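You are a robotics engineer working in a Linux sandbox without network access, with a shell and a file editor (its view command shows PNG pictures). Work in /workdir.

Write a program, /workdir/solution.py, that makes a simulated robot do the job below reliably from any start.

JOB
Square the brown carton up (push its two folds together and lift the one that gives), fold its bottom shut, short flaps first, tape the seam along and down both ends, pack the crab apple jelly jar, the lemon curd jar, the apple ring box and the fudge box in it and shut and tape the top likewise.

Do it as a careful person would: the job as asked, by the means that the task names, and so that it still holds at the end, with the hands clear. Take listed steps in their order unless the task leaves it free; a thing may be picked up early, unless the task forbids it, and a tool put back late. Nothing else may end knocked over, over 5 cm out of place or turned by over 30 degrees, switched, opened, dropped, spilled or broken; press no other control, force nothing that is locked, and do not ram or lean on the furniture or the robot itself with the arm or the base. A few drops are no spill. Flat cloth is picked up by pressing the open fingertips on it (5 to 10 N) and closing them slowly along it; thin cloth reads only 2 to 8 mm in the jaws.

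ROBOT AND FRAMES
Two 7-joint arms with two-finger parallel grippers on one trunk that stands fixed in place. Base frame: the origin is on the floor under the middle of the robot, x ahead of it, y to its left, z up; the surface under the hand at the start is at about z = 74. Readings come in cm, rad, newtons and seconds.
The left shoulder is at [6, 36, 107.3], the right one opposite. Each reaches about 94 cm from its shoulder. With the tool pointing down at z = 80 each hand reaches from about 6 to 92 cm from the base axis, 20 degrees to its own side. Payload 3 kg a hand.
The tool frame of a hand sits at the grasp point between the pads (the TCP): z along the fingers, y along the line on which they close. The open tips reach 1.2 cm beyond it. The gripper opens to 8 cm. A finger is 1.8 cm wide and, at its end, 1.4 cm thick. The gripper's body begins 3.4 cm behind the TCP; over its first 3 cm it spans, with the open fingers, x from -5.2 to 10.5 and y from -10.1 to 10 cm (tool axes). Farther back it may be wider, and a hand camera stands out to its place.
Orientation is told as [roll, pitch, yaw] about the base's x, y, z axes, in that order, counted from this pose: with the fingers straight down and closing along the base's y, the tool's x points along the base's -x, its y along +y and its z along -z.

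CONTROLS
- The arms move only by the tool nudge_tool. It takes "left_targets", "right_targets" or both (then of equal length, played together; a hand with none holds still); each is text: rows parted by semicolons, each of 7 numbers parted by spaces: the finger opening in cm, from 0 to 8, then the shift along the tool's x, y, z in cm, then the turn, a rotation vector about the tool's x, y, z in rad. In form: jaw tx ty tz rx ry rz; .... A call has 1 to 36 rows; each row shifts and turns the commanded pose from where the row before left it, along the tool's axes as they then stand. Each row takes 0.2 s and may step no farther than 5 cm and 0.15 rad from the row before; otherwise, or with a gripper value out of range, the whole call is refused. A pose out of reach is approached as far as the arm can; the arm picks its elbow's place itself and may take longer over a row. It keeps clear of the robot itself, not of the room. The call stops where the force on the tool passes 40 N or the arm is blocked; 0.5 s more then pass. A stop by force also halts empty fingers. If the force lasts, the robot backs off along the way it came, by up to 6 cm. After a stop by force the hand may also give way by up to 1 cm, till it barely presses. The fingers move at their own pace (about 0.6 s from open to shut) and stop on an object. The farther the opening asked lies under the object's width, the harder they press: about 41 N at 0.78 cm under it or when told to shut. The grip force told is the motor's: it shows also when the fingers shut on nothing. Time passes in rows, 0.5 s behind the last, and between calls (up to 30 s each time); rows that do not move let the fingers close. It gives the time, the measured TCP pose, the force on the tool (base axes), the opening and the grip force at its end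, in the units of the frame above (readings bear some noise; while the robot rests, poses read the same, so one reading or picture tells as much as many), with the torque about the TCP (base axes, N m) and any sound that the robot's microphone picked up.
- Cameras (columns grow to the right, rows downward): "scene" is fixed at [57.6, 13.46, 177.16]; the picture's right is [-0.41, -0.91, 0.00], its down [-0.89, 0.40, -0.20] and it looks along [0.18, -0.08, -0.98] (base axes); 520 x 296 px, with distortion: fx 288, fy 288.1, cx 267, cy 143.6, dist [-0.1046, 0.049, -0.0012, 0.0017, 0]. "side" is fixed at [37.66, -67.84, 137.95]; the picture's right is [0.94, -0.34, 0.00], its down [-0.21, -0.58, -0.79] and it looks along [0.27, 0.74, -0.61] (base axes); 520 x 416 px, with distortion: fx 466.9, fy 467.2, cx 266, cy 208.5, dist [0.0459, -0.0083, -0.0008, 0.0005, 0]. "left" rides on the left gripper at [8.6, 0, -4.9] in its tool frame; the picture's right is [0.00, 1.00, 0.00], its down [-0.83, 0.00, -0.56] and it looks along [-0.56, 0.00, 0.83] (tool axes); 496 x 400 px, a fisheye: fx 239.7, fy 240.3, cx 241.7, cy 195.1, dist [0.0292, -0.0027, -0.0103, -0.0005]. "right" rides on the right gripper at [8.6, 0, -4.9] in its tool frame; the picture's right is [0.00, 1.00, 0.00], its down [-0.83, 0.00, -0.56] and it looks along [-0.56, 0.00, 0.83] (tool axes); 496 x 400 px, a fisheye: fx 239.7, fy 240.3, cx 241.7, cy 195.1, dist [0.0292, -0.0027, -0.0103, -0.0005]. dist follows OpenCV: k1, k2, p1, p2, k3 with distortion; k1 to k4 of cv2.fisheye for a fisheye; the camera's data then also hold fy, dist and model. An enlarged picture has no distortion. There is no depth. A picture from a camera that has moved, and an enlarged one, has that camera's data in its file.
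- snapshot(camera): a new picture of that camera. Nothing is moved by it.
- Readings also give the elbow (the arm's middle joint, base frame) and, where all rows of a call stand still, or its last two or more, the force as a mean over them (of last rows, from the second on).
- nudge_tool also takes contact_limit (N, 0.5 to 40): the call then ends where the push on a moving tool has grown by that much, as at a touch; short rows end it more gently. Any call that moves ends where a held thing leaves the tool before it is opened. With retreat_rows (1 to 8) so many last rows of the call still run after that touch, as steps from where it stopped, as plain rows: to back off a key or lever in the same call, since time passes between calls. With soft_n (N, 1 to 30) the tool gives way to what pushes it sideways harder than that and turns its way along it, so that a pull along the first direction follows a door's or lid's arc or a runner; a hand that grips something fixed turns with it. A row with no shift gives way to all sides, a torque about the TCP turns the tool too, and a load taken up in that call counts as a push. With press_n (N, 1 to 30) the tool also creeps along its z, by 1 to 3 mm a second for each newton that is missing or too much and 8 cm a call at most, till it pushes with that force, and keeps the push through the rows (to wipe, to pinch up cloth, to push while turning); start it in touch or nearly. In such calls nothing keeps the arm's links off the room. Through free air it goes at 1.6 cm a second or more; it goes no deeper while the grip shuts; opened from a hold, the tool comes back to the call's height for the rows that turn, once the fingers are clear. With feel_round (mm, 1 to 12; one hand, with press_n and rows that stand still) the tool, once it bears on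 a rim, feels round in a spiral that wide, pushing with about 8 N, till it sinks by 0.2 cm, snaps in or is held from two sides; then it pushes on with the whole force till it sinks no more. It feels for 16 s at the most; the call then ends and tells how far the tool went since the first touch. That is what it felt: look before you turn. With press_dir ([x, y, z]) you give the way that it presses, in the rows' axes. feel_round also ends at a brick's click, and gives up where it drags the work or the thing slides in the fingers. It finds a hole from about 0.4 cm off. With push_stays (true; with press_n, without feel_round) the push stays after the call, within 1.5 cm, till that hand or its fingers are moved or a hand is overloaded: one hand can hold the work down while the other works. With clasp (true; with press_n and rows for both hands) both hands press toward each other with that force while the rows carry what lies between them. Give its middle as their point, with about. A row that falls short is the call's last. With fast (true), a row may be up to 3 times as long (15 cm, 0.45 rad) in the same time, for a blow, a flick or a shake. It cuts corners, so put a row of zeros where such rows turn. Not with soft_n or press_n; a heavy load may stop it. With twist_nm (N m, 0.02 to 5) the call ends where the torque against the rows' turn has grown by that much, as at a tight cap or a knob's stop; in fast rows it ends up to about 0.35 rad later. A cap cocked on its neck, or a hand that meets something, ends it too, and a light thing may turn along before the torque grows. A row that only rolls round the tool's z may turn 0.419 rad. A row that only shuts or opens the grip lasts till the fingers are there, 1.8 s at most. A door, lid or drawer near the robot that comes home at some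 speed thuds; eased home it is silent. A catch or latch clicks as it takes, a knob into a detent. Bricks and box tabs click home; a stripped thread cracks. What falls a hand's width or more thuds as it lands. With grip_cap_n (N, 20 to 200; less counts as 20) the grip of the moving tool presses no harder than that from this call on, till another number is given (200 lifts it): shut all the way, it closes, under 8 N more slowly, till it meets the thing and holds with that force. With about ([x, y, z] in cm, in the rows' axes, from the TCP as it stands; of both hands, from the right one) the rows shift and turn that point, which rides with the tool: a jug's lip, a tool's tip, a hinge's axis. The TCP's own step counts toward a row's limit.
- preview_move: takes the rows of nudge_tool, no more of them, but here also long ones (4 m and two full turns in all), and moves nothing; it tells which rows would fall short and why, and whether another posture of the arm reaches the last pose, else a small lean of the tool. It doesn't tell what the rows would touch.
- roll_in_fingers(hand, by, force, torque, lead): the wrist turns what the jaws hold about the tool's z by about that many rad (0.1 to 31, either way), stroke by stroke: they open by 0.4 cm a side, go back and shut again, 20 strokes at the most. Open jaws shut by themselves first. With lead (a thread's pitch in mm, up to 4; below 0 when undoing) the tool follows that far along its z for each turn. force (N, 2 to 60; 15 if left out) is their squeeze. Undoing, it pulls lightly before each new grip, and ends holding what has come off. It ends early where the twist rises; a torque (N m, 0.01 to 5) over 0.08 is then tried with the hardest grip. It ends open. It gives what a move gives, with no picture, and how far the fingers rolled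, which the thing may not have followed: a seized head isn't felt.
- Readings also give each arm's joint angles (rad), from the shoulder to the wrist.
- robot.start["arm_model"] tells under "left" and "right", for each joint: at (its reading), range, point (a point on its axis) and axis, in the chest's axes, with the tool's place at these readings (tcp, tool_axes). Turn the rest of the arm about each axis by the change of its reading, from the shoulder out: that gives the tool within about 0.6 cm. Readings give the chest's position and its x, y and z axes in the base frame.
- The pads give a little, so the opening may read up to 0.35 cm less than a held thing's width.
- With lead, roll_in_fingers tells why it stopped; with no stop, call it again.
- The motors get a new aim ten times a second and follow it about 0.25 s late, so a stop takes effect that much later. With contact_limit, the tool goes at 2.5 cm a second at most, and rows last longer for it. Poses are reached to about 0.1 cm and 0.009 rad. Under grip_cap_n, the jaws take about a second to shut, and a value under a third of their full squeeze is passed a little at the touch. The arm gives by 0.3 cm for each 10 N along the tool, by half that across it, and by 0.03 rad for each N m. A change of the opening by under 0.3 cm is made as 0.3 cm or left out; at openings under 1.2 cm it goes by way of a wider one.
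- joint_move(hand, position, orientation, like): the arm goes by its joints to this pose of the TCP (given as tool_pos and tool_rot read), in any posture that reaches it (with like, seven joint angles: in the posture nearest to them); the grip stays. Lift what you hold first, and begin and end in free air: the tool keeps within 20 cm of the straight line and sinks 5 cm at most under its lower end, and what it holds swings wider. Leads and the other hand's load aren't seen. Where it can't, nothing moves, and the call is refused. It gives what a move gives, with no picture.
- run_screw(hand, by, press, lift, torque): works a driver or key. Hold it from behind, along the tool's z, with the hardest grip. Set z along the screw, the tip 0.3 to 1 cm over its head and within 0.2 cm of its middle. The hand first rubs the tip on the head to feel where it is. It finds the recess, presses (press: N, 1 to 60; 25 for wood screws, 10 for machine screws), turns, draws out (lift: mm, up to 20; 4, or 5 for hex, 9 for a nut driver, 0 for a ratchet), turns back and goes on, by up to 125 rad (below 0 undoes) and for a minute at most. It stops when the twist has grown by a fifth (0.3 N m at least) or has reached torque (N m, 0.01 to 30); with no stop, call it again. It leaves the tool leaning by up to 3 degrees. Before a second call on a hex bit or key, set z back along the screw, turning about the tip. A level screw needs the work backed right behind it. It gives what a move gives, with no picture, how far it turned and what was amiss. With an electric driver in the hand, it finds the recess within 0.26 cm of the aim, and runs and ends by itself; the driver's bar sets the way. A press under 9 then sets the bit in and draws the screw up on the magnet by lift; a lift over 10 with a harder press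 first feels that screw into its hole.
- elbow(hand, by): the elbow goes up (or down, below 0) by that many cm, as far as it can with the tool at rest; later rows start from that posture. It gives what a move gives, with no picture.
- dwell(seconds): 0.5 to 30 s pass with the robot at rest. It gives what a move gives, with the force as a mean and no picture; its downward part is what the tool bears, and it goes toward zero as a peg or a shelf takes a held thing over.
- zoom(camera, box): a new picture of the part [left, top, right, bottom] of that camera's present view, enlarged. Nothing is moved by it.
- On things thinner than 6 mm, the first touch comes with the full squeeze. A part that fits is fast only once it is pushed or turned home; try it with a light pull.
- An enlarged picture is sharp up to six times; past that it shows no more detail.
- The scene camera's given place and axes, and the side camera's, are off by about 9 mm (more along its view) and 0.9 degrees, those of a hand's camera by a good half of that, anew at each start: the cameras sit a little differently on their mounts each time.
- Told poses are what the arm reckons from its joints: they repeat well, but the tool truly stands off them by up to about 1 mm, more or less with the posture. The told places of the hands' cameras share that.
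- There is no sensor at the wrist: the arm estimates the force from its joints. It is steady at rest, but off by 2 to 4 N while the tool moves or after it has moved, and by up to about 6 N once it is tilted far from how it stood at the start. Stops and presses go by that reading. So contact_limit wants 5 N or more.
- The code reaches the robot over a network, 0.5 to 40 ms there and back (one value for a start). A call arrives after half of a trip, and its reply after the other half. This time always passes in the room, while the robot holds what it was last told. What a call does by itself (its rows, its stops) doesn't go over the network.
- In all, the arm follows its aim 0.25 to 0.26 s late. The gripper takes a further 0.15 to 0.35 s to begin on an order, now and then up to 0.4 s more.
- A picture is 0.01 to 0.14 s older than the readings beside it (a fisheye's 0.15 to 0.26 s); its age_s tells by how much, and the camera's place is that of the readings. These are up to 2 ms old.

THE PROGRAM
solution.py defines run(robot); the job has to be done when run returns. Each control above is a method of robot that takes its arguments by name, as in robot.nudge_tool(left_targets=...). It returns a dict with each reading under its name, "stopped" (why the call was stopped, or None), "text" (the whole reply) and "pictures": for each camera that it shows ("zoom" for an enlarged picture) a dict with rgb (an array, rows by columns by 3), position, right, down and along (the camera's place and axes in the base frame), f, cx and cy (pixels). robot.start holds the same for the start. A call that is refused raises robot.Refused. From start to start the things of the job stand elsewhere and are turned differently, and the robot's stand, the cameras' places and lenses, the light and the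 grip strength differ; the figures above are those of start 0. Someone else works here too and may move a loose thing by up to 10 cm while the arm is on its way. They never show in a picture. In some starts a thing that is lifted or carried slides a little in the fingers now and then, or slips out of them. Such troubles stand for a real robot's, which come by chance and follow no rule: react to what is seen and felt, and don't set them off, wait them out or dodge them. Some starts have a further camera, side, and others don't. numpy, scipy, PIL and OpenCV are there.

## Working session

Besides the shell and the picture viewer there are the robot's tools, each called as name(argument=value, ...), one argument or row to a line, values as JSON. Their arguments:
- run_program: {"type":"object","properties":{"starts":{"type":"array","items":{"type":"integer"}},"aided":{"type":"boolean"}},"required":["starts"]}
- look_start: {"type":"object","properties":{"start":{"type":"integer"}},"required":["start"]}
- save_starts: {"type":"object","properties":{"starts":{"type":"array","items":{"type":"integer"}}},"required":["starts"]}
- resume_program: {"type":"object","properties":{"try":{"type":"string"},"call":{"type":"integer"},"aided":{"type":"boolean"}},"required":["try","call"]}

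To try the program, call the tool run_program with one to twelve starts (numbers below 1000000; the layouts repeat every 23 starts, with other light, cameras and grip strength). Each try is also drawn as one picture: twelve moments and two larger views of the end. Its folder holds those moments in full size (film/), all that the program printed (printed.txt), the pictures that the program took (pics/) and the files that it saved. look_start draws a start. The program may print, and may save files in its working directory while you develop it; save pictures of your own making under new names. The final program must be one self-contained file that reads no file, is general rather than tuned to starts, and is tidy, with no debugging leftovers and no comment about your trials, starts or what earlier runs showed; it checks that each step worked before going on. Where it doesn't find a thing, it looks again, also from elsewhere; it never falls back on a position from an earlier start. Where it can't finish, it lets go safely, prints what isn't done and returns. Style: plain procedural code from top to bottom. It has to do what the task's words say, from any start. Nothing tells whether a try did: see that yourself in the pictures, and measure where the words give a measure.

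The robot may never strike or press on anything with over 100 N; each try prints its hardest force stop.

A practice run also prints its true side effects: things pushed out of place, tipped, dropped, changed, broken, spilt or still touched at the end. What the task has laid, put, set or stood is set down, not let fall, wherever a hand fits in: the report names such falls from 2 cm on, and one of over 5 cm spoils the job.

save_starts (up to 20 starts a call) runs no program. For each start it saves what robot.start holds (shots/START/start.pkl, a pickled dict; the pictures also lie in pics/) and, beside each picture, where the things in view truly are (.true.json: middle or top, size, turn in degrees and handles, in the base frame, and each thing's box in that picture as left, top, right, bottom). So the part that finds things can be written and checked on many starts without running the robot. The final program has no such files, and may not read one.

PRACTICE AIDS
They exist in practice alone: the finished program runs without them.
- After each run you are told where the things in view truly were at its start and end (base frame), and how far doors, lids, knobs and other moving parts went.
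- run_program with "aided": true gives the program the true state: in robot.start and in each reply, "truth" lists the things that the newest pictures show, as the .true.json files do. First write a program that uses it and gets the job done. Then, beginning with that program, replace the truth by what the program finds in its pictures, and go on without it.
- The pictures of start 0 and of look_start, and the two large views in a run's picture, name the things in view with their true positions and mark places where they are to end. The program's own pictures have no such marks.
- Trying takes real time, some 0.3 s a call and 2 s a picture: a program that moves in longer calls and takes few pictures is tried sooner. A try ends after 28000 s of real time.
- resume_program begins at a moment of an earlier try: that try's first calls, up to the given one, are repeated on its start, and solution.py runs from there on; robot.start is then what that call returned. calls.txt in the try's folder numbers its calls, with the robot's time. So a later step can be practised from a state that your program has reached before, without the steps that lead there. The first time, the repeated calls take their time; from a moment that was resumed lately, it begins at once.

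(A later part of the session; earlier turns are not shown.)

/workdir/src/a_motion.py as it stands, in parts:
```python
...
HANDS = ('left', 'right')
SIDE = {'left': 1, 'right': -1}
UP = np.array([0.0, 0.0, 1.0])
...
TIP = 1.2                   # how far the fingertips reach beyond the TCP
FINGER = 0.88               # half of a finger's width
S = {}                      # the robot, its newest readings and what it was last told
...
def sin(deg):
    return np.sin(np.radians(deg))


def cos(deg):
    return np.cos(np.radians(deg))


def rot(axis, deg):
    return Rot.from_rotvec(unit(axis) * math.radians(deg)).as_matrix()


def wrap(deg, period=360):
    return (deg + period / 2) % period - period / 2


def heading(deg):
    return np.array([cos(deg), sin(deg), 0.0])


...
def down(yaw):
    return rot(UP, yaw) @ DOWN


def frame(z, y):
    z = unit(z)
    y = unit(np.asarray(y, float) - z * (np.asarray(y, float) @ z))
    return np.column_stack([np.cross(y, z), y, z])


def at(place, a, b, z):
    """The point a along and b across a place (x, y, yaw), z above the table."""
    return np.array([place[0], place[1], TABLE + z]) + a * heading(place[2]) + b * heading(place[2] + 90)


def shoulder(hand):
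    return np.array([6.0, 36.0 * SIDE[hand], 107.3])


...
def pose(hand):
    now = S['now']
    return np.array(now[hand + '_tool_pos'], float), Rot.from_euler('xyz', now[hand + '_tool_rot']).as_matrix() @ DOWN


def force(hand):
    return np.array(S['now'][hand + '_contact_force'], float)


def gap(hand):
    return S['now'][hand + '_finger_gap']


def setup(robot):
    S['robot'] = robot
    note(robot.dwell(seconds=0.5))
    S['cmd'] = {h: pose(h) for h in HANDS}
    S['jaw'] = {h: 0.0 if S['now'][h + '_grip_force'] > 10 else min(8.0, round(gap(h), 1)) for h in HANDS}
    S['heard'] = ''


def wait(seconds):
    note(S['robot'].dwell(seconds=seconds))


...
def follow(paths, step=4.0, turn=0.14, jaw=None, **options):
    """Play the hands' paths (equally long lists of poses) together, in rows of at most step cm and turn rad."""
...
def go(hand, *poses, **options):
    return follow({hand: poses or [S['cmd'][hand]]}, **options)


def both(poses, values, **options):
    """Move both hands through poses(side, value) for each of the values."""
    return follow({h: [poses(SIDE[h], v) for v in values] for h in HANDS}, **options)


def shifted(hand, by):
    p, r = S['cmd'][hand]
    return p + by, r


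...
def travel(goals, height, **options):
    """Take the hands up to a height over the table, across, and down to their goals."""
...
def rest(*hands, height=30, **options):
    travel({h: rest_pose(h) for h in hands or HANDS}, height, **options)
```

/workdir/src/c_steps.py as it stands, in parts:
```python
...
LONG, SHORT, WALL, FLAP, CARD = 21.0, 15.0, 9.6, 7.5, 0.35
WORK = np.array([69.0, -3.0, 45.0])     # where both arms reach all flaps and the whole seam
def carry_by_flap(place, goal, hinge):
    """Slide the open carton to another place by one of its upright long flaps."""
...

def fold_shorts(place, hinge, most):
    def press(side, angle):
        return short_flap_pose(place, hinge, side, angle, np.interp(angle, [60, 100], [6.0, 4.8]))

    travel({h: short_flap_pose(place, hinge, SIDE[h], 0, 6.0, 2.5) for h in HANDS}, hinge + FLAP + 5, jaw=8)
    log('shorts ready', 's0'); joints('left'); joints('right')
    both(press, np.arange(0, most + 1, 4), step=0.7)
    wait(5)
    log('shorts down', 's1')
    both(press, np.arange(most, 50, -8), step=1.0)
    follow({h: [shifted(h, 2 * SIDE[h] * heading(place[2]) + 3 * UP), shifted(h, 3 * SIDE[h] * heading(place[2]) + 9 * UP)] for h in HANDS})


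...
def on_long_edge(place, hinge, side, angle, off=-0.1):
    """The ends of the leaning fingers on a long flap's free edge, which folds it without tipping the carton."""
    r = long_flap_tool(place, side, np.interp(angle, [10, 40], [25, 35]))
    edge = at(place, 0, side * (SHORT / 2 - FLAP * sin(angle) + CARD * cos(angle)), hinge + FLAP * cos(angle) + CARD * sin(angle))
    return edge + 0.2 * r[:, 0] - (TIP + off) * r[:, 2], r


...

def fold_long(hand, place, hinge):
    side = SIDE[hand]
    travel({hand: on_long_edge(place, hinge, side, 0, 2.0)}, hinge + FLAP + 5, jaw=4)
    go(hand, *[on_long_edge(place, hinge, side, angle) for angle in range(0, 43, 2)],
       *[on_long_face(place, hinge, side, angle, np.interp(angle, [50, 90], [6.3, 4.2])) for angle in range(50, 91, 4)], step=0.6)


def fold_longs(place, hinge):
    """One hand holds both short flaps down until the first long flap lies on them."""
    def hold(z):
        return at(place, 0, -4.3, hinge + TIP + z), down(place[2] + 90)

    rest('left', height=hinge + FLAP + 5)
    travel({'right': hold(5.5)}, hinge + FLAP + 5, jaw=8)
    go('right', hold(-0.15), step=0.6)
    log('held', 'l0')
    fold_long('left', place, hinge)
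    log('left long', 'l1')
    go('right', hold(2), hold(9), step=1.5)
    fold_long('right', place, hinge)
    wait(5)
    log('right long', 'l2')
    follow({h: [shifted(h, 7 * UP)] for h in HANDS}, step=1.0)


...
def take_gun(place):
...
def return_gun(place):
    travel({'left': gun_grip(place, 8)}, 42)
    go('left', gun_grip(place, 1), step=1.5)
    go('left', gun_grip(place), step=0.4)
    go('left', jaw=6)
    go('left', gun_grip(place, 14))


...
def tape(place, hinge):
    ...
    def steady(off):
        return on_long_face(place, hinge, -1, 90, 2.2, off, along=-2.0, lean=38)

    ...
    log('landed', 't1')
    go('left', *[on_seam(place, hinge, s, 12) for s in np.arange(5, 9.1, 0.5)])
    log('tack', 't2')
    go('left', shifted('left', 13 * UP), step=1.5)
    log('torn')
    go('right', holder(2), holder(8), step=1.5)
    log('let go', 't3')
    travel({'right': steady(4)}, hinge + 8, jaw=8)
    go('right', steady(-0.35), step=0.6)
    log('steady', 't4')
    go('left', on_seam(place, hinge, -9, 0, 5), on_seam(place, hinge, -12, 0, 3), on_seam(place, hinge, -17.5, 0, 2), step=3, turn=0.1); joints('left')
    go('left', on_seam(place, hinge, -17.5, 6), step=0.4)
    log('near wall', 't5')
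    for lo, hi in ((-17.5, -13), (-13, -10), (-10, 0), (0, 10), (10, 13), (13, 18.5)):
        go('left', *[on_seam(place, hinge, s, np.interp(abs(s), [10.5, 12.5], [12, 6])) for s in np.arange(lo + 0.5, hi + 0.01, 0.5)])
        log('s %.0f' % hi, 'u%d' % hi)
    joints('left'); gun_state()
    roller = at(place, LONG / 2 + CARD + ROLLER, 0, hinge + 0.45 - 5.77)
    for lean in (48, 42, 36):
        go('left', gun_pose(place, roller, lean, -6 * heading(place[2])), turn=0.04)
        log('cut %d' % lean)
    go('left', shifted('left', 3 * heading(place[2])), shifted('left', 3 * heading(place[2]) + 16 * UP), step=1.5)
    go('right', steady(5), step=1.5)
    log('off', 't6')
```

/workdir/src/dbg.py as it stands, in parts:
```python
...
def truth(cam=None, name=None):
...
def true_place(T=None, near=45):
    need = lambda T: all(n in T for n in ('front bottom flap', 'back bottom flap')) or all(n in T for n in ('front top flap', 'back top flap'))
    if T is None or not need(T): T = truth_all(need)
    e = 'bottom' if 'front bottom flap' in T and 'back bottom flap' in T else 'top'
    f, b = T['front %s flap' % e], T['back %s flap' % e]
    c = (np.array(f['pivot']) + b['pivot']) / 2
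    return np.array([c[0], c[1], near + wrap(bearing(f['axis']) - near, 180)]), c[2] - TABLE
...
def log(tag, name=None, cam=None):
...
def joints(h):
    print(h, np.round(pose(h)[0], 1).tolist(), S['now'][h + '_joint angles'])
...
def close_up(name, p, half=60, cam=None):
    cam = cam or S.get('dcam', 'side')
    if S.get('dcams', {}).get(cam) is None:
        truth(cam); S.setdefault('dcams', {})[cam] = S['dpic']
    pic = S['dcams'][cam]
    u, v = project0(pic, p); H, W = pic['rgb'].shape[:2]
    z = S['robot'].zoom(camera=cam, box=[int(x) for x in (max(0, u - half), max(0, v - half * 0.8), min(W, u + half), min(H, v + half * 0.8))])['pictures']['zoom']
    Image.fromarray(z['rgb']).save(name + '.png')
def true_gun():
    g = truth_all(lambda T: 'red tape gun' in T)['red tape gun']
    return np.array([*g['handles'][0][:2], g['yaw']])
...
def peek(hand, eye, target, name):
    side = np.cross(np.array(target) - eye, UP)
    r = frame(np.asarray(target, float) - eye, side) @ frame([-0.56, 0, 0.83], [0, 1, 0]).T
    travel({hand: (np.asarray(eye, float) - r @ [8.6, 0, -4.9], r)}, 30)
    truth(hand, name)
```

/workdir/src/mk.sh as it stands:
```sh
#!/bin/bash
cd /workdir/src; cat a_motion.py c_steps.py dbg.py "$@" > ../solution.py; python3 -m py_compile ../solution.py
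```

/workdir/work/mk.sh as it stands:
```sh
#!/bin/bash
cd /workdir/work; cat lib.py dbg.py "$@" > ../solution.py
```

resume_program(
  try="049_start42",
  call=132,
  aided=true,
)

```text
start 42: the program ran to its end; ended at 280 s after 6 calls; force stops 0; side effects: preserves carton back bottom is still touched; parcel gun is still touched; picture: runs/050_start42/film.png
truly, at the start (base frame, cm): brown carton middle [73.0, 7.5, 74.2], turned -90.0 degrees; crab apple jelly jar middle [56.5, 19.7, 77.1], turned 68.0 degrees; brown carton inside top [68.8, 7.5, 81.8], turned -90.0 degrees; lemon curd jar middle [60.6, -26.9, 77.1], turned -67.0 degrees; apple ring box middle [79.4, 26.6, 77.0], turned -119.0 degrees; fudge box middle [72.1, -30.3, 76.0], turned -144.0 degrees; brown carton right bottom flap middle [64.8, -10.5, 74.4], turned to -0.0 degrees (shut 90.0, open 0.0); brown carton right wall middle [73.0, -10.6, 74.4], turned to 2.0 degrees (shut 90.0, open 0.0); brown carton back bottom flap middle [64.4, -7.5, 75.1], turned to 0.0 degrees (shut 90.0, open 0.0); brown carton back wall middle [73.0, -7.5, 75.1], turned to 178.0 degrees (shut 90.0, open 0.0); brown carton right top flap middle [81.2, -10.5, 74.4], turned to -0.0 degrees (shut 90.0, open 0.0); brown carton back top flap middle [81.6, -7.5, 75.1], turned to 0.0 degrees (shut 90.0, open 0.0); brown carton left bottom flap middle [64.8, 10.5, 74.8], turned to 0.0 degrees (shut 90.0, open 0.0); brown carton front bottom flap middle [64.4, 7.5, 74.2], turned to 0.0 degrees (shut 90.0, open 0.0); brown carton left wall middle [73.0, 10.5, 74.8], turned to 2.0 degrees (shut 90.0, open 0.0); brown carton front top flap middle [81.6, 7.5, 74.2], turned to 0.0 degrees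 (shut 90.0, open 0.0)
truly, at the end (base frame, cm): brown carton middle [64.3, 3.0, 86.4], turned -137.0 degrees; crab apple jelly jar middle [59.9, 55.1, 77.1], turned 68.0 degrees; brown carton inside top [69.5, -2.6, 90.6], turned -137.0 degrees; lemon curd jar middle [58.0, -56.0, 77.1], turned -67.0 degrees; apple ring box middle [71.9, 55.1, 77.0], turned -180.0 degrees; fudge box middle [67.9, -56.0, 76.0], turned -180.0 degrees; brown carton back bottom flap middle [71.7, -5.9, 91.2], turned to 89.9 degrees (shut 90.0, open 0.0); brown carton back wall middle [74.3, -8.7, 86.4], turned to 92.6 degrees (shut 90.0, open 0.0); red tape gun middle [55.2, -15.8, 102.6], turned 50.0 degrees; brown carton right bottom flap middle [64.3, -7.6, 90.8], turned to 89.7 degrees (shut 90.0, open 0.0); brown carton front bottom flap middle [66.9, 0.2, 91.2], turned to 89.9 degrees (shut 90.0, open 0.0); brown carton left bottom flap middle [74.2, 2.0, 90.8], turned to 89.7 degrees (shut 90.0, open 0.0); brown carton right wall middle [61.4, -10.1, 86.4], turned to 87.4 degrees (shut 90.0, open 0.0); brown carton back top flap middle [74.2, -8.6, 77.8], turned to 1.1 degrees (shut 90.0, open 0.0); brown carton left wall middle [77.1, 4.4, 86.4], turned to 87.4 degrees (shut 90.0, open 0.0); brown carton right top flap middle [61.4, -10.1, 78.2], turned to -0.0 degrees (shut 90.0, open 0.0)
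truly, parts that move: brown carton right bottom flap turns from 90 (shut) to 0 (open) degrees: -0 at the start, -0 to 90 on the way, 89.7 at the end; brown carton right wall turns from 90 (shut) to 0 (open) degrees: 2 at the start, 2 to 87.5 on the way, 87.4 at the end; brown carton back bottom flap turns from 90 (shut) to 0 (open) degrees: 0 at the start, 0 to 90.3 on the way, 89.9 at the end; brown carton back wall turns from 90 (shut) to 0 (open) degrees: 178 at the start, 92.5 to 178 on the way, 92.6 at the end; brown carton right top flap turns from 90 (shut) to 0 (open) degrees: -0 at the start, -0 to -0 on the way, -0 at the end; brown carton back top flap turns from 90 (shut) to 0 (open) degrees: 0 at the start, 0 to 1.4 on the way, 1.1 at the end; brown carton left bottom flap turns from 90 (shut) to 0 (open) degrees: 0 at the start, 0 to 90 on the way, 89.7 at the end; brown carton front bottom flap turns from 90 (shut) to 0 (open) degrees: 0 at the start, 0 to 90.2 on the way, 89.9 at the end
left [53.9, -16.7, 104.6] [0.859, 0.407, 0.099, 2.079, 0.524, -0.445, -0.592]
-10 9 [-4.6 -4.7 -0.8]  [-3.7 -3.7 -1.7]  rip
left [55.9, -14.8, 107.2] [0.763, 0.344, 0.131, 2.093, 0.433, -0.37, -0.545]
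x t280 B 90 90 90 90 T ? -0 ? 1 w 87 ([69.3, -2.8, 43.0], 17.2) FL [-4, -4, -5] FR [0, -2, 6]
```

```bash
cd /workdir/src
python3 - <<'E'
s=open('c_steps.py').read()
s+='''def drag(place, goal, top, half):
    """Slide the shut or flat carton to another place with the fingertips of both hands on its top."""
    def hands(side, q):
        return at(q[:3], side * half, 0, top + TIP + q[3]), down(q[2] + 90 + side * 90)

    travel({h: hands(SIDE[h], [*place, 2.0]) for h in HANDS}, top + 12, jaw=7)
    both(hands, [[*place, 0.3], [*place, -0.25]], step=0.6)
    log('pressing', 'd0')
    both(hands, [[*(place + (goal - place) * t), -0.25] for t in np.linspace(0, 1, 9)], step=1.2, turn=0.06)
    log('dragged', 'd1')
    both(hands, [[*goal, 1.0], [*goal, 6.0]], step=2)


def clasp_pose(place, side, height, roll, apart):
    """Fingertips toward an end wall; the hand is rolled about the carton's length and its wrist is kept off the table."""
    along, lean = heading(place[2]), -12 * cos(roll)
    r = rot(along, roll) @ frame(-side * along, np.cross(-side * along, UP)) @ rot([0, 1, 0], lean)
    return at(place, side * (LONG / 2 + CARD + apart + FINGER * abs(sin(lean))), 0, height) - TIP * r[:, 2], r


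def roll_over(place, goal, first, last, start, end):
    """Clasp the end walls at a height, roll the hands from first to last, and set the carton down with the clasp at the end height."""
    def hands(side, q):
        return clasp_pose(q[0], side, *q[1:])

    free, squeeze = 19.0, -0.7
    travel({h: hands(SIDE[h], (place, free, -90, 4)) for h in HANDS}, 30, jaw=5)
    both(hands, [(place, free, roll, 4) for roll in np.linspace(-90, first, 4)] + [(place, start + 1, first, 3)])
    both(hands, [(place, start, first, 1)], step=1.2)
    both(hands, [(place, start, first, squeeze)], step=0.4)
    log('clasped', 'c0'); joints('left'); joints('right')
    both(hands, [(place, 16.5, first, squeeze)], step=1.5)
    both(hands, [(place + (goal - place) * t, 16.5, first + (last - first) * t, squeeze) for t in np.linspace(0, 1, 37)[1:]], turn=0.1)
    log('rolled', 'c1'); joints('left'); joints('right')
    both(hands, [(goal, end + 1, last, squeeze)], step=1.5)
    both(hands, [(goal, end, last, squeeze), (goal, end, last, 0.6)], step=0.35)
    log('set down', 'c2')
    both(hands, [(goal, end + 0.5, last, 3), (goal, free, last, 4)] + [(goal, free, roll, 4) for roll in np.linspace(last, -90, 5)])


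def inside_flap(place, hinge, long, side, angle, off=0.0):
    """A fingertip on the inner face of a flap that is opened outward by an angle."""
    yaw = place[2] + (90 if long else 0) + (0 if side > 0 else 180)
    out = heading(yaw)
    lean = np.interp(angle, [10, 70], [20, 0]) if long else np.interp(angle, [10, 70], [0, -15])
    r = rot(np.cross(UP, out), lean) @ down(yaw + 180)
    normal = UP * sin(angle) - out * cos(angle)
    root = at(place, 0, 0, hinge if long else hinge - 0.4) + out * (SHORT if long else LONG) / 2
    spot = root + 5.5 * (out * sin(angle) + UP * cos(angle))
    return spot + (off + FINGER * abs(r[:, 0] @ normal)) * normal - TIP * r[:, 2], r


def splay(place, hinge, long, most):
    def hands(side, angle):
        return inside_flap(place, hinge, long, side, angle)

    travel({h: inside_flap(place, hinge, long, SIDE[h], 0, 1.2) for h in HANDS}, hinge + FLAP + 4, jaw=4)
    log('splay ready', 'p0%d' % long)
    for lo, hi in ((0, 60), (60, 90), (90, 110), (110, most)):
        both(hands, np.arange(lo, hi + 1, 5), step=0.8)
        log('splay %d' % hi, 'p1%d' % long)
    wait(3)
    both(hands, np.arange(most, 50, -10), step=1.2)
    follow({h: [shifted(h, 7 * UP)] for h in HANDS})
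    log('splayed', 'p2%d' % long)


'''
open('c_steps.py','w').write(s)
E
cat > t4.py <<'E'
def run(robot):
    setup(robot)
    try:
        place, hinge = true_place()
        goal = np.array([69, -10, 90.])
        drag(place, goal, 17.5, 9.0)
        place, hinge = true_place(near=90)
        roll_over(place, goal, -160, 20, 10.2, 7.3)
        rest()
        place, hinge = true_place(log('flipped', 'c3'), near=90)
        carry_by_flap(place, WORK, hinge)
        place, hinge = true_place(log('moved', 'c4'))
        splay(place, hinge, False, 125)
        splay(place, hinge, True, 125)
    except Failed as e:
        print('FAILED', e); log('f', 'f'); joints('left'); joints('right')
E
./mk.sh t4.py
```

```text
(no output)
```

resume_program(
  try="049_start42",
  call=167,
  aided=true,
)

```text
start 42: the program ran to its end; ended at 375 s after 25 calls; force stops 1, the hardest at 40 N; side effects: none; picture: runs/051_start42/film.png
truly, at the start (base frame, cm): brown carton middle [73.0, 7.5, 74.2], turned -90.0 degrees; crab apple jelly jar middle [56.5, 19.7, 77.1], turned 68.0 degrees; brown carton inside top [68.8, 7.5, 81.8], turned -90.0 degrees; lemon curd jar middle [60.6, -26.9, 77.1], turned -67.0 degrees; apple ring box middle [79.4, 26.6, 77.0], turned -119.0 degrees; fudge box middle [72.1, -30.3, 76.0], turned -144.0 degrees; brown carton right bottom flap middle [64.8, -10.5, 74.4], turned to -0.0 degrees (shut 90.0, open 0.0); brown carton right wall middle [73.0, -10.6, 74.4], turned to 2.0 degrees (shut 90.0, open 0.0); brown carton back bottom flap middle [64.4, -7.5, 75.1], turned to 0.0 degrees (shut 90.0, open 0.0); brown carton back wall middle [73.0, -7.5, 75.1], turned to 178.0 degrees (shut 90.0, open 0.0);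 brown carton right top flap middle [81.2, -10.5, 74.4], turned to -0.0 degrees (shut 90.0, open 0.0); brown carton back top flap middle [81.6, -7.5, 75.1], turned to 0.0 degrees (shut 90.0, open 0.0); brown carton left bottom flap middle [64.8, 10.5, 74.8], turned to 0.0 degrees (shut 90.0, open 0.0); brown carton front bottom flap middle [64.4, 7.5, 74.2], turned to 0.0 degrees (shut 90.0, open 0.0); brown carton left wall middle [73.0, 10.5, 74.8], turned to 2.0 degrees (shut 90.0, open 0.0); brown carton front top flap middle [81.6, 7.5, 74.2], turned to 0.0 degrees (shut 90.0, open 0.0)
truly, at the end (base frame, cm): brown carton middle [76.9, -9.5, 79.0], turned -91.0 degrees; brown carton inside top [69.2, -9.4, 74.8], turned -91.0 degrees; lemon curd jar middle [58.0, -56.0, 77.1], turned -67.0 degrees; fudge box middle [67.9, -56.0, 76.0], turned -180.0 degrees; brown carton front top flap middle [76.9, -9.5, 87.6], turned to -0.0 degrees (shut 90.0, open 0.0); brown carton right top flap middle [69.1, -20.4, 87.2], turned to -0.0 degrees (shut 90.0, open 0.0); brown carton back top flap middle [61.6, -9.9, 87.6], turned to 0.3 degrees (shut 90.0, open 0.0); brown carton right wall middle [69.1, -20.4, 79.0], turned to 87.5 degrees (shut 90.0, open 0.0); brown carton left top flap middle [69.4, 1.0, 87.2], turned to 0.0 degrees (shut 90.0, open 0.0); brown carton back wall middle [61.6, -9.9, 79.0], turned to 92.5 degrees (shut 90.0, open 0.0); brown carton front bottom flap middle [73.1, -9.5, 74.2], turned to 89.9 degrees (shut 90.0, open 0.0); brown carton back bottom flap middle [65.4, -10.0, 74.2], turned to 90.0 degrees (shut 90.0, open 0.0); brown carton left wall middle [69.4, 1.0, 79.0], turned to 87.5 degrees (shut 90.0, open 0.0); brown carton left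 bottom flap middle [69.5, -2.9, 74.6], turned to 89.7 degrees (shut 90.0, open 0.0); red tape gun middle [72.8, 38.7, 76.9], turned 0.0 degrees; carton leaflet middle [108.9, 0.0, 87.3], turned -90.0 degrees
truly, parts that move: brown carton right bottom flap turns from 90 (shut) to 0 (open) degrees: -0 at the start, -0 to 89.8 on the way, 89.7 at the end; brown carton right wall turns from 90 (shut) to 0 (open) degrees: 2 at the start, 2 to 87.5 on the way, 87.5 at the end; brown carton back bottom flap turns from 90 (shut) to 0 (open) degrees: 0 at the start, 0 to 90.1 on the way, 90 at the end; brown carton back wall turns from 90 (shut) to 0 (open) degrees: 178 at the start, 92.5 to 178 on the way, 92.5 at the end; brown carton right top flap turns from 90 (shut) to 0 (open) degrees: -0 at the start, -0 to -0 on the way, -0 at the end; brown carton back top flap turns from 90 (shut) to 0 (open) degrees: 0 at the start, -0.7 to 1.4 on the way, 0.3 at the end; brown carton left bottom flap turns from 90 (shut) to 0 (open) degrees: 0 at the start, 0 to 89.8 on the way, 89.7 at the end; brown carton front bottom flap turns from 90 (shut) to 0 (open) degrees: 0 at the start, 0 to 90 on the way, 89.9 at the end
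pressing t334 B 90 90 90 90 T 0 -0 0 1 w 87 ([69.2, -2.9, 43.8], 17.2) FL [-1, 0, 5] FR [0, -2, 0] 
dragged t338 B 90 90 90 90 T 0 -0 -0 -1 w 87 ([68.9, -10.0, 87.1], 17.2) FL [4, 1, 5] FR [-2, -1, 3] 
clasped t350 B 90 90 90 90 T 0 -0 -0 0 w 88 ([69.2, -10.1, 88.3], 17.2) FL [-2, 8, 2] FR [-1, -12, 1] 
left [69.8, 2.2, 84.4] [-0.576, 1.506, 1.164, 1.557, 0.251, 0.737, -1.616]
right [68.7, -22.3, 84.5] [-0.642, 0.991, 0.677, 1.726, 0.929, 1.098, -2.042]
rolled t359 B 90 90 90 90 T 0 -0 -0 ? w 88 ([69.0, -10.0, 88.9], 9.5) FL [2, 9, 1] FR [-6, -12, 0] 
left [69.5, 2.3, 90.6] [-0.396, 1.016, 0.846, 1.646, 0.988, 0.857, 1.232]
right [69.2, -22.2, 90.8] [-0.449, 0.806, 0.44, 1.688, 1.082, 1.337, 1.127]
set down t363 B 90 90 90 90 T 0 ? -0 0 w 88 ([69.0, -10.0, 89.4], 0.2) FL [-1, -2, 1] FR [-2, -2, 0] 
flipped t372 B ? 90 90 90 T 0 -0 -0 0 w ? ([69.0, -10.0, 89.4], 0.2) FL [0, 0, 1] FR [1, 0, -2] 
FAILED a move did not finish: stopped in row 11 (right hand): the force on the tool passed its limit at 40 N (the readings are from after the stop); the commanded pose is now the measured one
f t375 B 90 90 90 90 T 0 -0 -0 0 w 88 ([69.2, -9.7, 89.4], 0.2) FL [1, 0, 1] FR [0, -1, -3] 
left [58.0, 30.0, 106.1] [-1.094, -0.159, 1.175, 2.162, 0.169, 1.047, -0.529]
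right [73.0, -14.3, 90.8] [-0.185, 0.764, 0.635, 1.529, -0.503, 1.018, -0.757]
```

```bash
cd /workdir/src; tail -8 ../runs/051_start42/calls.txt; cat > t5.py <<'E'
def run(robot):
    setup(robot)
    try:
        place, hinge = true_place(near=90); hinge = 9.8
        carry_by_flap(place, WORK, hinge)
        place, _ = true_place(log('moved', 'c4'))
        splay(place, hinge, False, 125)
        place, _ = true_place()
        splay(place, hinge, True, 125)
    except Failed as e:
        print('FAILED', e); log('f', 'f'); joints('left'); joints('right')
E
./mk.sh t5.py
```

```text
185 361.0 s nudge_tool
186 362.9 s nudge_tool
187 363.0 s snapshot
188 367.9 s nudge_tool
189 371.7 s nudge_tool
190 371.7 s snapshot
191 374.9 s nudge_tool
192 374.9 s snapshot
```

resume_program(
  try="051_start42",
  call=189,
  aided=true,
)

```text
start 42: the program ran to its end; ended at 427 s after 39 calls; force stops 0; side effects: none; picture: runs/052_start42/film.png
truly, at the start (base frame, cm): brown carton middle [73.0, 7.5, 74.2], turned -90.0 degrees; crab apple jelly jar middle [56.5, 19.7, 77.1], turned 68.0 degrees; brown carton inside top [68.8, 7.5, 81.8], turned -90.0 degrees; lemon curd jar middle [60.6, -26.9, 77.1], turned -67.0 degrees; apple ring box middle [79.4, 26.6, 77.0], turned -119.0 degrees; fudge box middle [72.1, -30.3, 76.0], turned -144.0 degrees; brown carton right bottom flap middle [64.8, -10.5, 74.4], turned to -0.0 degrees (shut 90.0, open 0.0); brown carton right wall middle [73.0, -10.6, 74.4], turned to 2.0 degrees (shut 90.0, open 0.0); brown carton back bottom flap middle [64.4, -7.5, 75.1], turned to 0.0 degrees (shut 90.0, open 0.0); brown carton back wall middle [73.0, -7.5, 75.1], turned to 178.0 degrees (shut 90.0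, open 0.0); brown carton right top flap middle [81.2, -10.5, 74.4], turned to -0.0 degrees (shut 90.0, open 0.0); brown carton back top flap middle [81.6, -7.5, 75.1], turned to 0.0 degrees (shut 90.0, open 0.0); brown carton left bottom flap middle [64.8, 10.5, 74.8], turned to 0.0 degrees (shut 90.0, open 0.0); brown carton front bottom flap middle [64.4, 7.5, 74.2], turned to 0.0 degrees (shut 90.0, open 0.0); brown carton left wall middle [73.0, 10.5, 74.8], turned to 2.0 degrees (shut 90.0, open 0.0); brown carton front top flap middle [81.6, 7.5, 74.2], turned to 0.0 degrees (shut 90.0, open 0.0)
truly, at the end (base frame, cm): brown carton middle [74.0, -8.2, 79.0], turned -138.0 degrees; crab apple jelly jar middle [59.9, 55.1, 77.1], turned 68.0 degrees; brown carton inside top [68.8, -2.5, 74.8], turned -138.0 degrees; lemon curd jar middle [58.0, -56.0, 77.1], turned -67.0 degrees; apple ring box middle [71.9, 55.1, 77.0], turned -180.0 degrees; fudge box middle [67.9, -56.0, 76.0], turned -180.0 degrees; brown carton front top flap middle [76.4, -10.9, 85.0], turned to -71.2 degrees (shut 90.0, open 0.0); brown carton back top flap middle [60.8, 5.5, 84.9], turned to -72.8 degrees (shut 90.0, open 0.0); brown carton back wall middle [63.3, 2.8, 79.0], turned to 92.5 degrees (shut 90.0, open 0.0); brown carton left top flap middle [79.1, 6.9, 84.7], turned to -70.2 degrees (shut 90.0, open 0.0); brown carton right top flap middle [58.1, -12.4, 84.6], turned to -71.4 degrees (shut 90.0, open 0.0); brown carton back bottom flap middle [65.8, -0.1, 74.2], turned to 90.0 degrees (shut 90.0, open 0.0); brown carton front bottom flap middle [71.4, -5.4, 74.2], turned to 90.0 degrees (shut 90.0, open 0.0); brown carton left wall middle [76.6, 4.4, 79.0], turned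 to 87.5 degrees (shut 90.0, open 0.0); brown carton right wall middle [60.7, -9.9, 79.0], turned to 87.5 degrees (shut 90.0, open 0.0); brown carton right bottom flap middle [63.4, -7.2, 74.5], turned to 89.7 degrees (shut 90.0, open 0.0)
truly, parts that move: brown carton right bottom flap turns from 90 (shut) to 0 (open) degrees: -0 at the start, -0 to 89.7 on the way, 89.7 at the end; brown carton right wall turns from 90 (shut) to 0 (open) degrees: 2 at the start, 2 to 87.5 on the way, 87.5 at the end; brown carton back bottom flap turns from 90 (shut) to 0 (open) degrees: 0 at the start, 0 to 90 on the way, 90 at the end; brown carton back wall turns from 90 (shut) to 0 (open) degrees: 178 at the start, 92.5 to 178 on the way, 92.5 at the end; brown carton right top flap turns from 90 (shut) to 0 (open) degrees: -0 at the start, -124.4 to -0 on the way, -71.4 at the end; brown carton back top flap turns from 90 (shut) to 0 (open) degrees: 0 at the start, -126.4 to 1.4 on the way, -72.8 at the end; brown carton left bottom flap turns from 90 (shut) to 0 (open) degrees: 0 at the start, 0 to 89.7 on the way, 89.7 at the end; brown carton front bottom flap turns from 90 (shut) to 0 (open) degrees: 0 at the start, 0 to 90 on the way, 90 at the end
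moved t387 B 90 90 90 90 T 0 -0 -0 0 w 88 ([69.0, -3.0, 45.0], 0.2) FL [2, 0, 1] FR [0, -1, -2] 
splay ready t391 B 90 90 90 90 T 0 -0 -0 0 w 88 ([69.0, -3.0, 45.0], 0.2) FL [1, 0, 1] FR [0, 0, 0] 
splay 60 t395 B 90 90 90 90 T -60 -59 -0 0 w 88 ([68.8, -2.9, 42.2], 0.2) FL [-2, -2, 5] FR [2, 2, 2] 
splay 90 t397 B 90 90 90 90 T -90 -91 -0 0 w 88 ([68.9, -2.8, 42.2], 0.2) FL [-2, -2, 6] FR [1, 1, 4] 
splay 110 t399 B 90 90 90 90 T -110 -111 -0 0 w 88 ([68.8, -2.8, 42.2], 0.2) FL [-1, 1, 5] FR [2, -2, 4] 
splay 125 t400 B 90 90 90 90 T -122 -124 -0 0 w 88 ([68.9, -2.7, 42.2], 0.2) FL [4, 3, 7] FR [-5, -7, 10] 
splayed t407 B 90 90 90 90 T -70 -72 -0 0 w 88 ([68.8, -2.8, 42.2], 0.2) FL [0, 1, 1] FR [0, 0, -3] 
splay ready t411 B 90 90 90 90 T -70 -72 -0 0 w 88 ([68.8, -2.8, 42.2], 0.2) FL [2, 0, 1] FR [0, -3, -1] 
splay 60 t415 B 90 90 90 90 T -70 -71 -61 -59 w 88 ([68.6, -2.7, 41.8], 0.2) FL [5, -3, 5] FR [-2, 0, 1] 
splay 90 t417 B 90 90 90 90 T -70 -71 -90 -90 w 88 ([68.6, -2.7, 41.8], 0.2) FL [2, -1, 7] FR [-2, -1, 3] 
splay 110 t418 B 90 90 90 90 T -70 -71 -108 -110 w 88 ([68.6, -2.7, 41.8], 0.2) FL [0, -1, 8] FR [0, 1, 4] 
splay 125 t420 B 90 90 90 90 T -70 -71 -123 -126 w 88 ([68.6, -2.7, 41.8], 0.2) FL [-1, 1, 8] FR [-1, -3, 3] 
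splayed t427 B 90 90 90 90 T -70 -71 -71 -73 w 88 ([68.6, -2.7, 42.2], 0.2) FL [0, 0, 0] FR [0, -1, -2]
```

```bash
cd /workdir/src
python3 - <<'E'
s=open('c_steps.py').read()
s=s.replace("    log('splay ready', 'p0%d' % long)\n","").replace("""    for lo, hi in ((0, 60), (60, 90), (90, 110), (110, most)):
        both(hands, np.arange(lo, hi + 1, 5), step=0.8)
        log('splay %d' % hi, 'p1%d' % long)
""","    both(hands, np.arange(0, most + 1, 5), step=0.8)\n")
s+='''def outside_flap(place, hinge, long, side, angle, off=0.0):
    """The side of the shut fingers against the edge of a flap that hangs outward, or their tip on its outer face."""
    yaw = place[2] + (90 if long else 0) + (0 if side > 0 else 180)
    out, along = heading(yaw), heading(yaw + 90)
    root = at(place, 0, 0, hinge if long else hinge - 0.4) + out * (SHORT if long else LONG) / 2
    lean = np.interp(angle, [-35, 25], [0, 35 if long else 12])
    swing = np.interp(angle, [-50, -10], [15, 0]) * np.sign(along @ (root - shoulder('left' if side > 0 else 'right')))
    r = rot(along, lean) @ rot(out, swing) @ down(yaw + 180)
    radial, normal = UP * cos(angle) - out * sin(angle), UP * sin(angle) + out * cos(angle)
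    sunk = r[:, 2] if angle + lean < 0 else -radial
    return root + FLAP * radial + CARD * normal + 1.7 * sunk + (FINGER + off) * r[:, 0] - TIP * r[:, 2], r


def raise_flaps(place, hinge, long, start, most):
    def hands(side, angle):
        return outside_flap(place, hinge, long, side, angle)

    travel({h: outside_flap(place, hinge, long, SIDE[h], start, 1.2) for h in HANDS}, hinge + FLAP + 4, jaw=0)
    log('raise ready', 'q0%d' % long); joints('left'); joints('right')
    for lo, hi in ((start, -40), (-40, 0), (0, most)):
        both(hands, np.arange(lo, hi + 1, 4), step=0.8)
        log('raise %d' % hi)
    both(hands, np.arange(most, -21, -10), step=1.2)
    follow({h: [shifted(h, 5 * UP)] for h in HANDS})
    log('raised', 'q2%d' % long)


# ---------------------------------------------------------------- the goods

GOODS = {       # size, place in the carton (along, across, floor), how the hand stands there (turn, lean)
    'fudge box': dict(size=(7.0, 4.5, 4.0), hand='right', spot=(0.3, 1.0, 0.4), turn=-90, lean=15),
    'apple ring box': dict(size=(7.5, 4.0, 6.0), hand='left', spot=(5.9, -1.0, 0.75), turn=-90, lean=0),
    'crab apple jelly jar': dict(size=(5.0, 5.0, 6.2), hand='left', spot=(-5.5, -3.3, 0.75), turn=-90, lean=0),
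    'lemon curd jar': dict(size=(5.0, 5.0, 6.2), hand='right', spot=(-5.5, 3.3, 0.75), turn=90, lean=0),
}


def pack(name, where, place):
    good = GOODS[name]
    hand, (_, width, height) = good['hand'], good['size']
    yaw = -30 * SIDE[hand] + wrap(where[2] + 30 * SIDE[hand], 180) if 'box' in name else 0
    lean, grip = rot([0, 1, 0], good['lean']), height - 0.7

    def take(z):
        return at(where, 0, 0, grip + z), down(yaw) @ lean

    def put(z):
        a, b, floor = good['spot']
        return at(place, a, b, floor + grip + z), down(place[2] + good['turn']) @ lean

    travel({hand: take(4)}, 22, jaw=8)
    go(hand, take(0), step=1.5)
    go(hand, jaw=0, grip_cap_n=20)
    print(name, gap(hand), S['now'][hand + '_grip_force'])
    go(hand, take(3), step=1.5)
    travel({hand: put(13)}, 23, step=3)
    go(hand, put(7), step=1.5); f0 = force(hand)
    go(hand, put(0.25), step=0.5, contact_limit=10)
    T = log('put', 'k' + name[0]); print(S['now']['stopped'], np.round(pose(hand)[0] - put(0)[0], 2), force(hand) - f0)
    go(hand, jaw=width + 1.0)
    go(hand, put(4), put(15), step=2)
    T = truth(hand, 'kk' + name[0]); P = true_place()[0]
    if name in T:
        d = np.array(T[name]['centre']) - at(P, 0, 0, 0); print('  at', np.round([d @ heading(P[2]), d @ heading(P[2] + 90), d[2]], 2), T[name]['tilt'], P)
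    rest(hand, height=22)


'''
open('c_steps.py','w').write(s)
E
cat > t6.py <<'E'
def run(robot):
    setup(robot)
    try:
        hinge = 9.8
        rest(height=22)
        W = {'fudge box': (67.9, -56, 0), 'apple ring box': (71.9, 55.1, 0), 'crab apple jelly jar': (59.9, 55.1, 0), 'lemon curd jar': (58, -56, 0)}
        for name in GOODS:
            pack(name, W[name], true_place()[0])
        raise_flaps(true_place()[0], hinge, False, -72, 36)
        raise_flaps(true_place()[0], hinge, True, -72, 40)
    except Failed as e:
        print('FAILED', e); log('f', 'f'); joints('left'); joints('right')
E
./mk.sh t6.py
```

```text
(no output)
```

resume_program(
  try="052_start42",
  call=227,
  aided=true,
)

```text
start 42: the program ran to its end; ended at 564 s after 79 calls; force stops 1, the hardest at 45 N; side effects: preserves carton back top is still touched; preserves carton front top is still touched; picture: runs/053_start42/film.png
truly, at the start (base frame, cm): brown carton middle [73.0, 7.5, 74.2], turned -90.0 degrees; crab apple jelly jar middle [56.5, 19.7, 77.1], turned 68.0 degrees; brown carton inside top [68.8, 7.5, 81.8], turned -90.0 degrees; lemon curd jar middle [60.6, -26.9, 77.1], turned -67.0 degrees; apple ring box middle [79.4, 26.6, 77.0], turned -119.0 degrees; fudge box middle [72.1, -30.3, 76.0], turned -144.0 degrees; brown carton right bottom flap middle [64.8, -10.5, 74.4], turned to -0.0 degrees (shut 90.0, open 0.0); brown carton right wall middle [73.0, -10.6, 74.4], turned to 2.0 degrees (shut 90.0, open 0.0); brown carton back bottom flap middle [64.4, -7.5, 75.1], turned to 0.0 degrees (shut 90.0, open 0.0); brown carton back wall middle [73.0, -7.5, 75.1], turned to 178.0 degrees (shut 90.0, open 0.0);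 brown carton right top flap middle [81.2, -10.5, 74.4], turned to -0.0 degrees (shut 90.0, open 0.0); brown carton back top flap middle [81.6, -7.5, 75.1], turned to 0.0 degrees (shut 90.0, open 0.0); brown carton left bottom flap middle [64.8, 10.5, 74.8], turned to 0.0 degrees (shut 90.0, open 0.0); brown carton front bottom flap middle [64.4, 7.5, 74.2], turned to 0.0 degrees (shut 90.0, open 0.0); brown carton left wall middle [73.0, 10.5, 74.8], turned to 2.0 degrees (shut 90.0, open 0.0); brown carton front top flap middle [81.6, 7.5, 74.2], turned to 0.0 degrees (shut 90.0, open 0.0)
truly, at the end (base frame, cm): brown carton middle [74.1, -8.9, 79.0], turned -141.0 degrees; crab apple jelly jar middle [67.2, -8.6, 77.8], turned 17.0 degrees; brown carton inside top [69.2, -3.0, 74.8], turned -141.0 degrees; lemon curd jar middle [62.5, -3.9, 77.8], turned 62.0 degrees; apple ring box middle [74.1, -0.1, 77.7], turned 129.0 degrees; fudge box middle [68.7, -2.2, 76.4], turned 129.0 degrees; brown carton back top flap middle [64.0, 2.5, 87.6], turned to 2.4 degrees (shut 90.0, open 0.0); brown carton front top flap middle [74.0, -8.8, 87.6], turned to 2.4 degrees (shut 90.0, open 0.0); brown carton back wall middle [63.9, 2.6, 79.0], turned to 92.5 degrees (shut 90.0, open 0.0); brown carton right top flap middle [61.1, -9.6, 87.2], turned to 7.3 degrees (shut 90.0, open 0.0); brown carton left top flap middle [76.9, 3.3, 87.2], turned to 7.2 degrees (shut 90.0, open 0.0); brown carton back bottom flap middle [66.3, -0.4, 74.2], turned to 90.0 degrees (shut 90.0, open 0.0); brown carton front bottom flap middle [71.7, -6.0, 74.2], turned to 90.0 degrees (shut 90.0, open 0.0); brown carton right wall middle [60.7, -9.9, 79.0], turned to 87.5 degrees (shut 90.0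, open 0.0); brown carton left wall middle [77.3, 3.6, 79.0], turned to 87.5 degrees (shut 90.0, open 0.0); brown carton right bottom flap middle [63.6, -7.4, 74.5], turned to 89.7 degrees (shut 90.0, open 0.0)
truly, parts that move: brown carton right bottom flap turns from 90 (shut) to 0 (open) degrees: -0 at the start, -0 to 89.7 on the way, 89.7 at the end; brown carton right wall turns from 90 (shut) to 0 (open) degrees: 2 at the start, 2 to 87.5 on the way, 87.5 at the end; brown carton back bottom flap turns from 90 (shut) to 0 (open) degrees: 0 at the start, 0 to 90 on the way, 90 at the end; brown carton back wall turns from 90 (shut) to 0 (open) degrees: 178 at the start, 92.5 to 178 on the way, 92.5 at the end; brown carton right top flap turns from 90 (shut) to 0 (open) degrees: -0 at the start, -124.4 to 35.1 on the way, 7.3 at the end; brown carton back top flap turns from 90 (shut) to 0 (open) degrees: 0 at the start, -126.4 to 2.4 on the way, 2.4 at the end; brown carton left bottom flap turns from 90 (shut) to 0 (open) degrees: 0 at the start, 0 to 89.7 on the way, 89.7 at the end; brown carton front bottom flap turns from 90 (shut) to 0 (open) degrees: 0 at the start, 0 to 90 on the way, 90 at the end
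0.1  0.2 ] [-0.2  0.7 -1.7]
  at [0.34 0.9  2.4 ] 0 [68.65       -2.7        42.15786212]
apple ring box 3.93 16.3
put t477 B 90 90 90 90 T -87 ? -71 -73 w 88 ([68.6, -2.7, 42.2], 0.2) FL [1, 1, 3] FR [0, -2, -3] 
None [ 0.05 -0.05  0.31] [-0.2  0.8  0.5]
  at [ 5.86 -0.83  3.7 ] 0 [68.95       -2.35       41.34777722]
crab apple jelly jar 4.94 16.6
put t503 B 90 90 90 90 T ? -76 -71 -73 w 88 ([69.0, -2.4, 41.3], 0.2) FL [1, 1, 0] FR [0, -1, -5] 
stopped in row 14 (left hand): the force on the tool changed by as much as was asked; the commanded pose now lies on the row's line, as far along as the tool got [ 0.08 -0.04  0.86] [-0.1  1.4 -0.4]
  at [-5.   -3.16  3.8 ] 0 [68.65       -2.85       40.53915174]
lemon curd jar 4.94 16.4
put t528 B 90 90 90 90 T ? -84 -71 -73 w 88 ([68.6, -2.8, 40.5], 0.2) FL [1, 0, 1] FR [-1, -2, 0] 
None [0.01 0.08 0.28] [-0.2 -0.6  2.4]
  at [-5.46  3.55  3.8 ] 0 [68.35       -3.         40.97173633]
raise ready t542 B 90 90 ? 90 T -70 -72 -71 -73 w 88 ([68.4, -3.0, 41.0], 9.8) FL [0, -1, 2] FR [1, -2, -1] 
left [83.4, 9.9, 85.0] [-0.223, 1.346, 1.051, 1.014, -1.03, 1.023, -1.794]
right [53.4, -16.0, 84.9] [-0.25, 0.37, 0.66, 2.327, -0.888, 0.623, 0.422]
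raise -40 t544 B 90 90 90 ? T -38 -39 -71 -73 w 88 ([68.5, -2.9, 41.3], 9.8) FL [2, 0, 1] FR [-2, -3, -2] 
raise 0 t547 B 90 90 90 ? T 2 -0 -71 -73 w 88 ([68.5, -2.9, 41.3], 9.8) FL [2, 1, 1] FR [-1, -4, 0] 
raise 36 t550 B 90 90 90 ? T 37 35 -71 -73 w 88 ([68.4, -2.9, 40.5], 9.8) FL [3, 2, 2] FR [-2, -2, 1] 
raised t553 B 90 90 90 ? T 7 7 -71 -73 w 88 ([68.4, -2.9, 40.5], 9.8) FL [0, 0, 0] FR [0, -3, -1] 
raise ready t557 B 90 ? 90 90 T 7 7 -71 -73 w 88 ([68.4, -2.9, 40.5], 0.2) FL [1, -1, 2] FR [0, 0, -3] 
left [57.5, 9.9, 85.4] [-0.358, 0.63, 0.899, 2.098, -1.091, 0.838, 0.398]
right [79.5, -15.6, 85.4] [-0.379, 1.075, 0.86, 1.424, -0.86, 0.789, -1.623]
raise -40 t560 B 90 ? 90 90 T 7 7 -38 -40 w 88 ([68.6, -2.9, 39.7], 0.2) FL [-2, 3, -1] FR [2, -4, -3] 
raise 0 t562 B 90 ? 90 90 T 7 7 1 -2 w 88 ([68.6, -2.9, 39.7], 0.2) FL [-1, 2, 2] FR [1, -4, -2] 
FAILED a move did not finish: stopped in row 8 (left hand): the force on the tool passed its limit at 45 N (the readings are from after the stop); the commanded pose is now the measured one
f t564 B ? 90 90 90 T 7 7 2 2 w 88 ([69.0, -3.2, 38.9], 0.2) FL [-2, 2, 1] FR [4, -5, -2] 
left [63.2, 3.7, 89.7] [-0.463, 0.764, 0.916, 2.035, -1.124, 0.283, 0.347]
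right [74.4, -10.3, 90.2] [-0.3, 1.218, 1.037, 1.07, -0.449, 1.396, -1.78]
```

```bash
cd /workdir/src; grep " 53[3-9]\.[0-9] s" ../runs/053_start42/calls.txt; python3 - <<'E'
s=open('c_steps.py').read()
s=s.replace("    log('raise ready', 'q0%d' % long); joints('left'); joints('right')\n","").replace("""    for lo, hi in ((start, -40), (-40, 0), (0, most)):
        both(hands, np.arange(lo, hi + 1, 4), step=0.8)
        log('raise %d' % hi)
    both(hands, np.arange(most, -21, -10), step=1.2)
""","    both(hands, np.linspace(start, most, 21), step=0.8)\n    both(hands, np.linspace(most, -25, 5), step=1.2)\n")
s=s.replace("def fold_long(hand, place, hinge):","def fold_long(hand, place, hinge, start):").replace("on_long_edge(place, hinge, side, 0, 2.0)","on_long_edge(place, hinge, side, start, 2.0)").replace("for angle in range(0, 43, 2)]","for angle in np.arange(start, 43, 2)]")
s=s.replace("def fold_longs(place, hinge):","def fold_longs(place, hinge, start):").replace("fold_long('left', place, hinge)","fold_long('left', place, hinge, start)").replace("fold_long('right', place, hinge)","fold_long('right', place, hinge, start)")
s=s.replace("def fold_shorts(place, hinge, most):","def fold_shorts(place, hinge, start, most):").replace("SIDE[h], 0, 6.0, 2.5)","SIDE[h], start, 6.0, 2.0)").replace("np.arange(0, most + 1, 4), step=0.7)\n    wait(5)","np.linspace(start, most, 30), step=0.7)\n    wait(12)")
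s=s.replace("[12, 6])","[14, 10])").replace("-17.5, 6)","-17.5, 10)").replace("steady(-0.35)","steady(-0.6)").replace("(48, 42, 36)","(42, 39)")
s=s.replace("for lo, hi in ((-17.5, -13), (-13, -10), (-10, 0), (0, 10), (10, 13), (13, 18.5)):","for lo, hi in ((-17.5, -13), (-13, 10), (10, 18.5)):")
open('c_steps.py','w').write(s)
E
cat > t7.py <<'E'
def run(robot):
    setup(robot)
    try:
        hinge = 9.8
        raise_flaps(true_place()[0], hinge, False, -72, 12)
        raise_flaps(true_place()[0], hinge, True, -72, 14)
        T = truth()
        fold_shorts(true_place()[0], hinge, T['right top flap']['now'], 108)
        T = log('shorts')
        fold_longs(true_place()[0], hinge, T['front top flap']['now'])
        rest()
        place = true_place(log('longs', 'l3'))[0]
        g = true_gun()
        take_gun(g)
        tape(place, hinge)
        rest('right')
        return_gun(g)
        rest()
        log('end', 'end')
        peek('left', at(place, 22, 14, 22), at(place, 10, 0, 8), 'far')
        close_up('z', at(place, 0, 0, 8), 90)
    except Failed as e:
        print('FAILED', e); log('f', 'f'); joints('left'); joints('right')
E
./mk.sh t7.py
```

```text
285 535.5 s nudge_tool
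286 535.5 s snapshot
```

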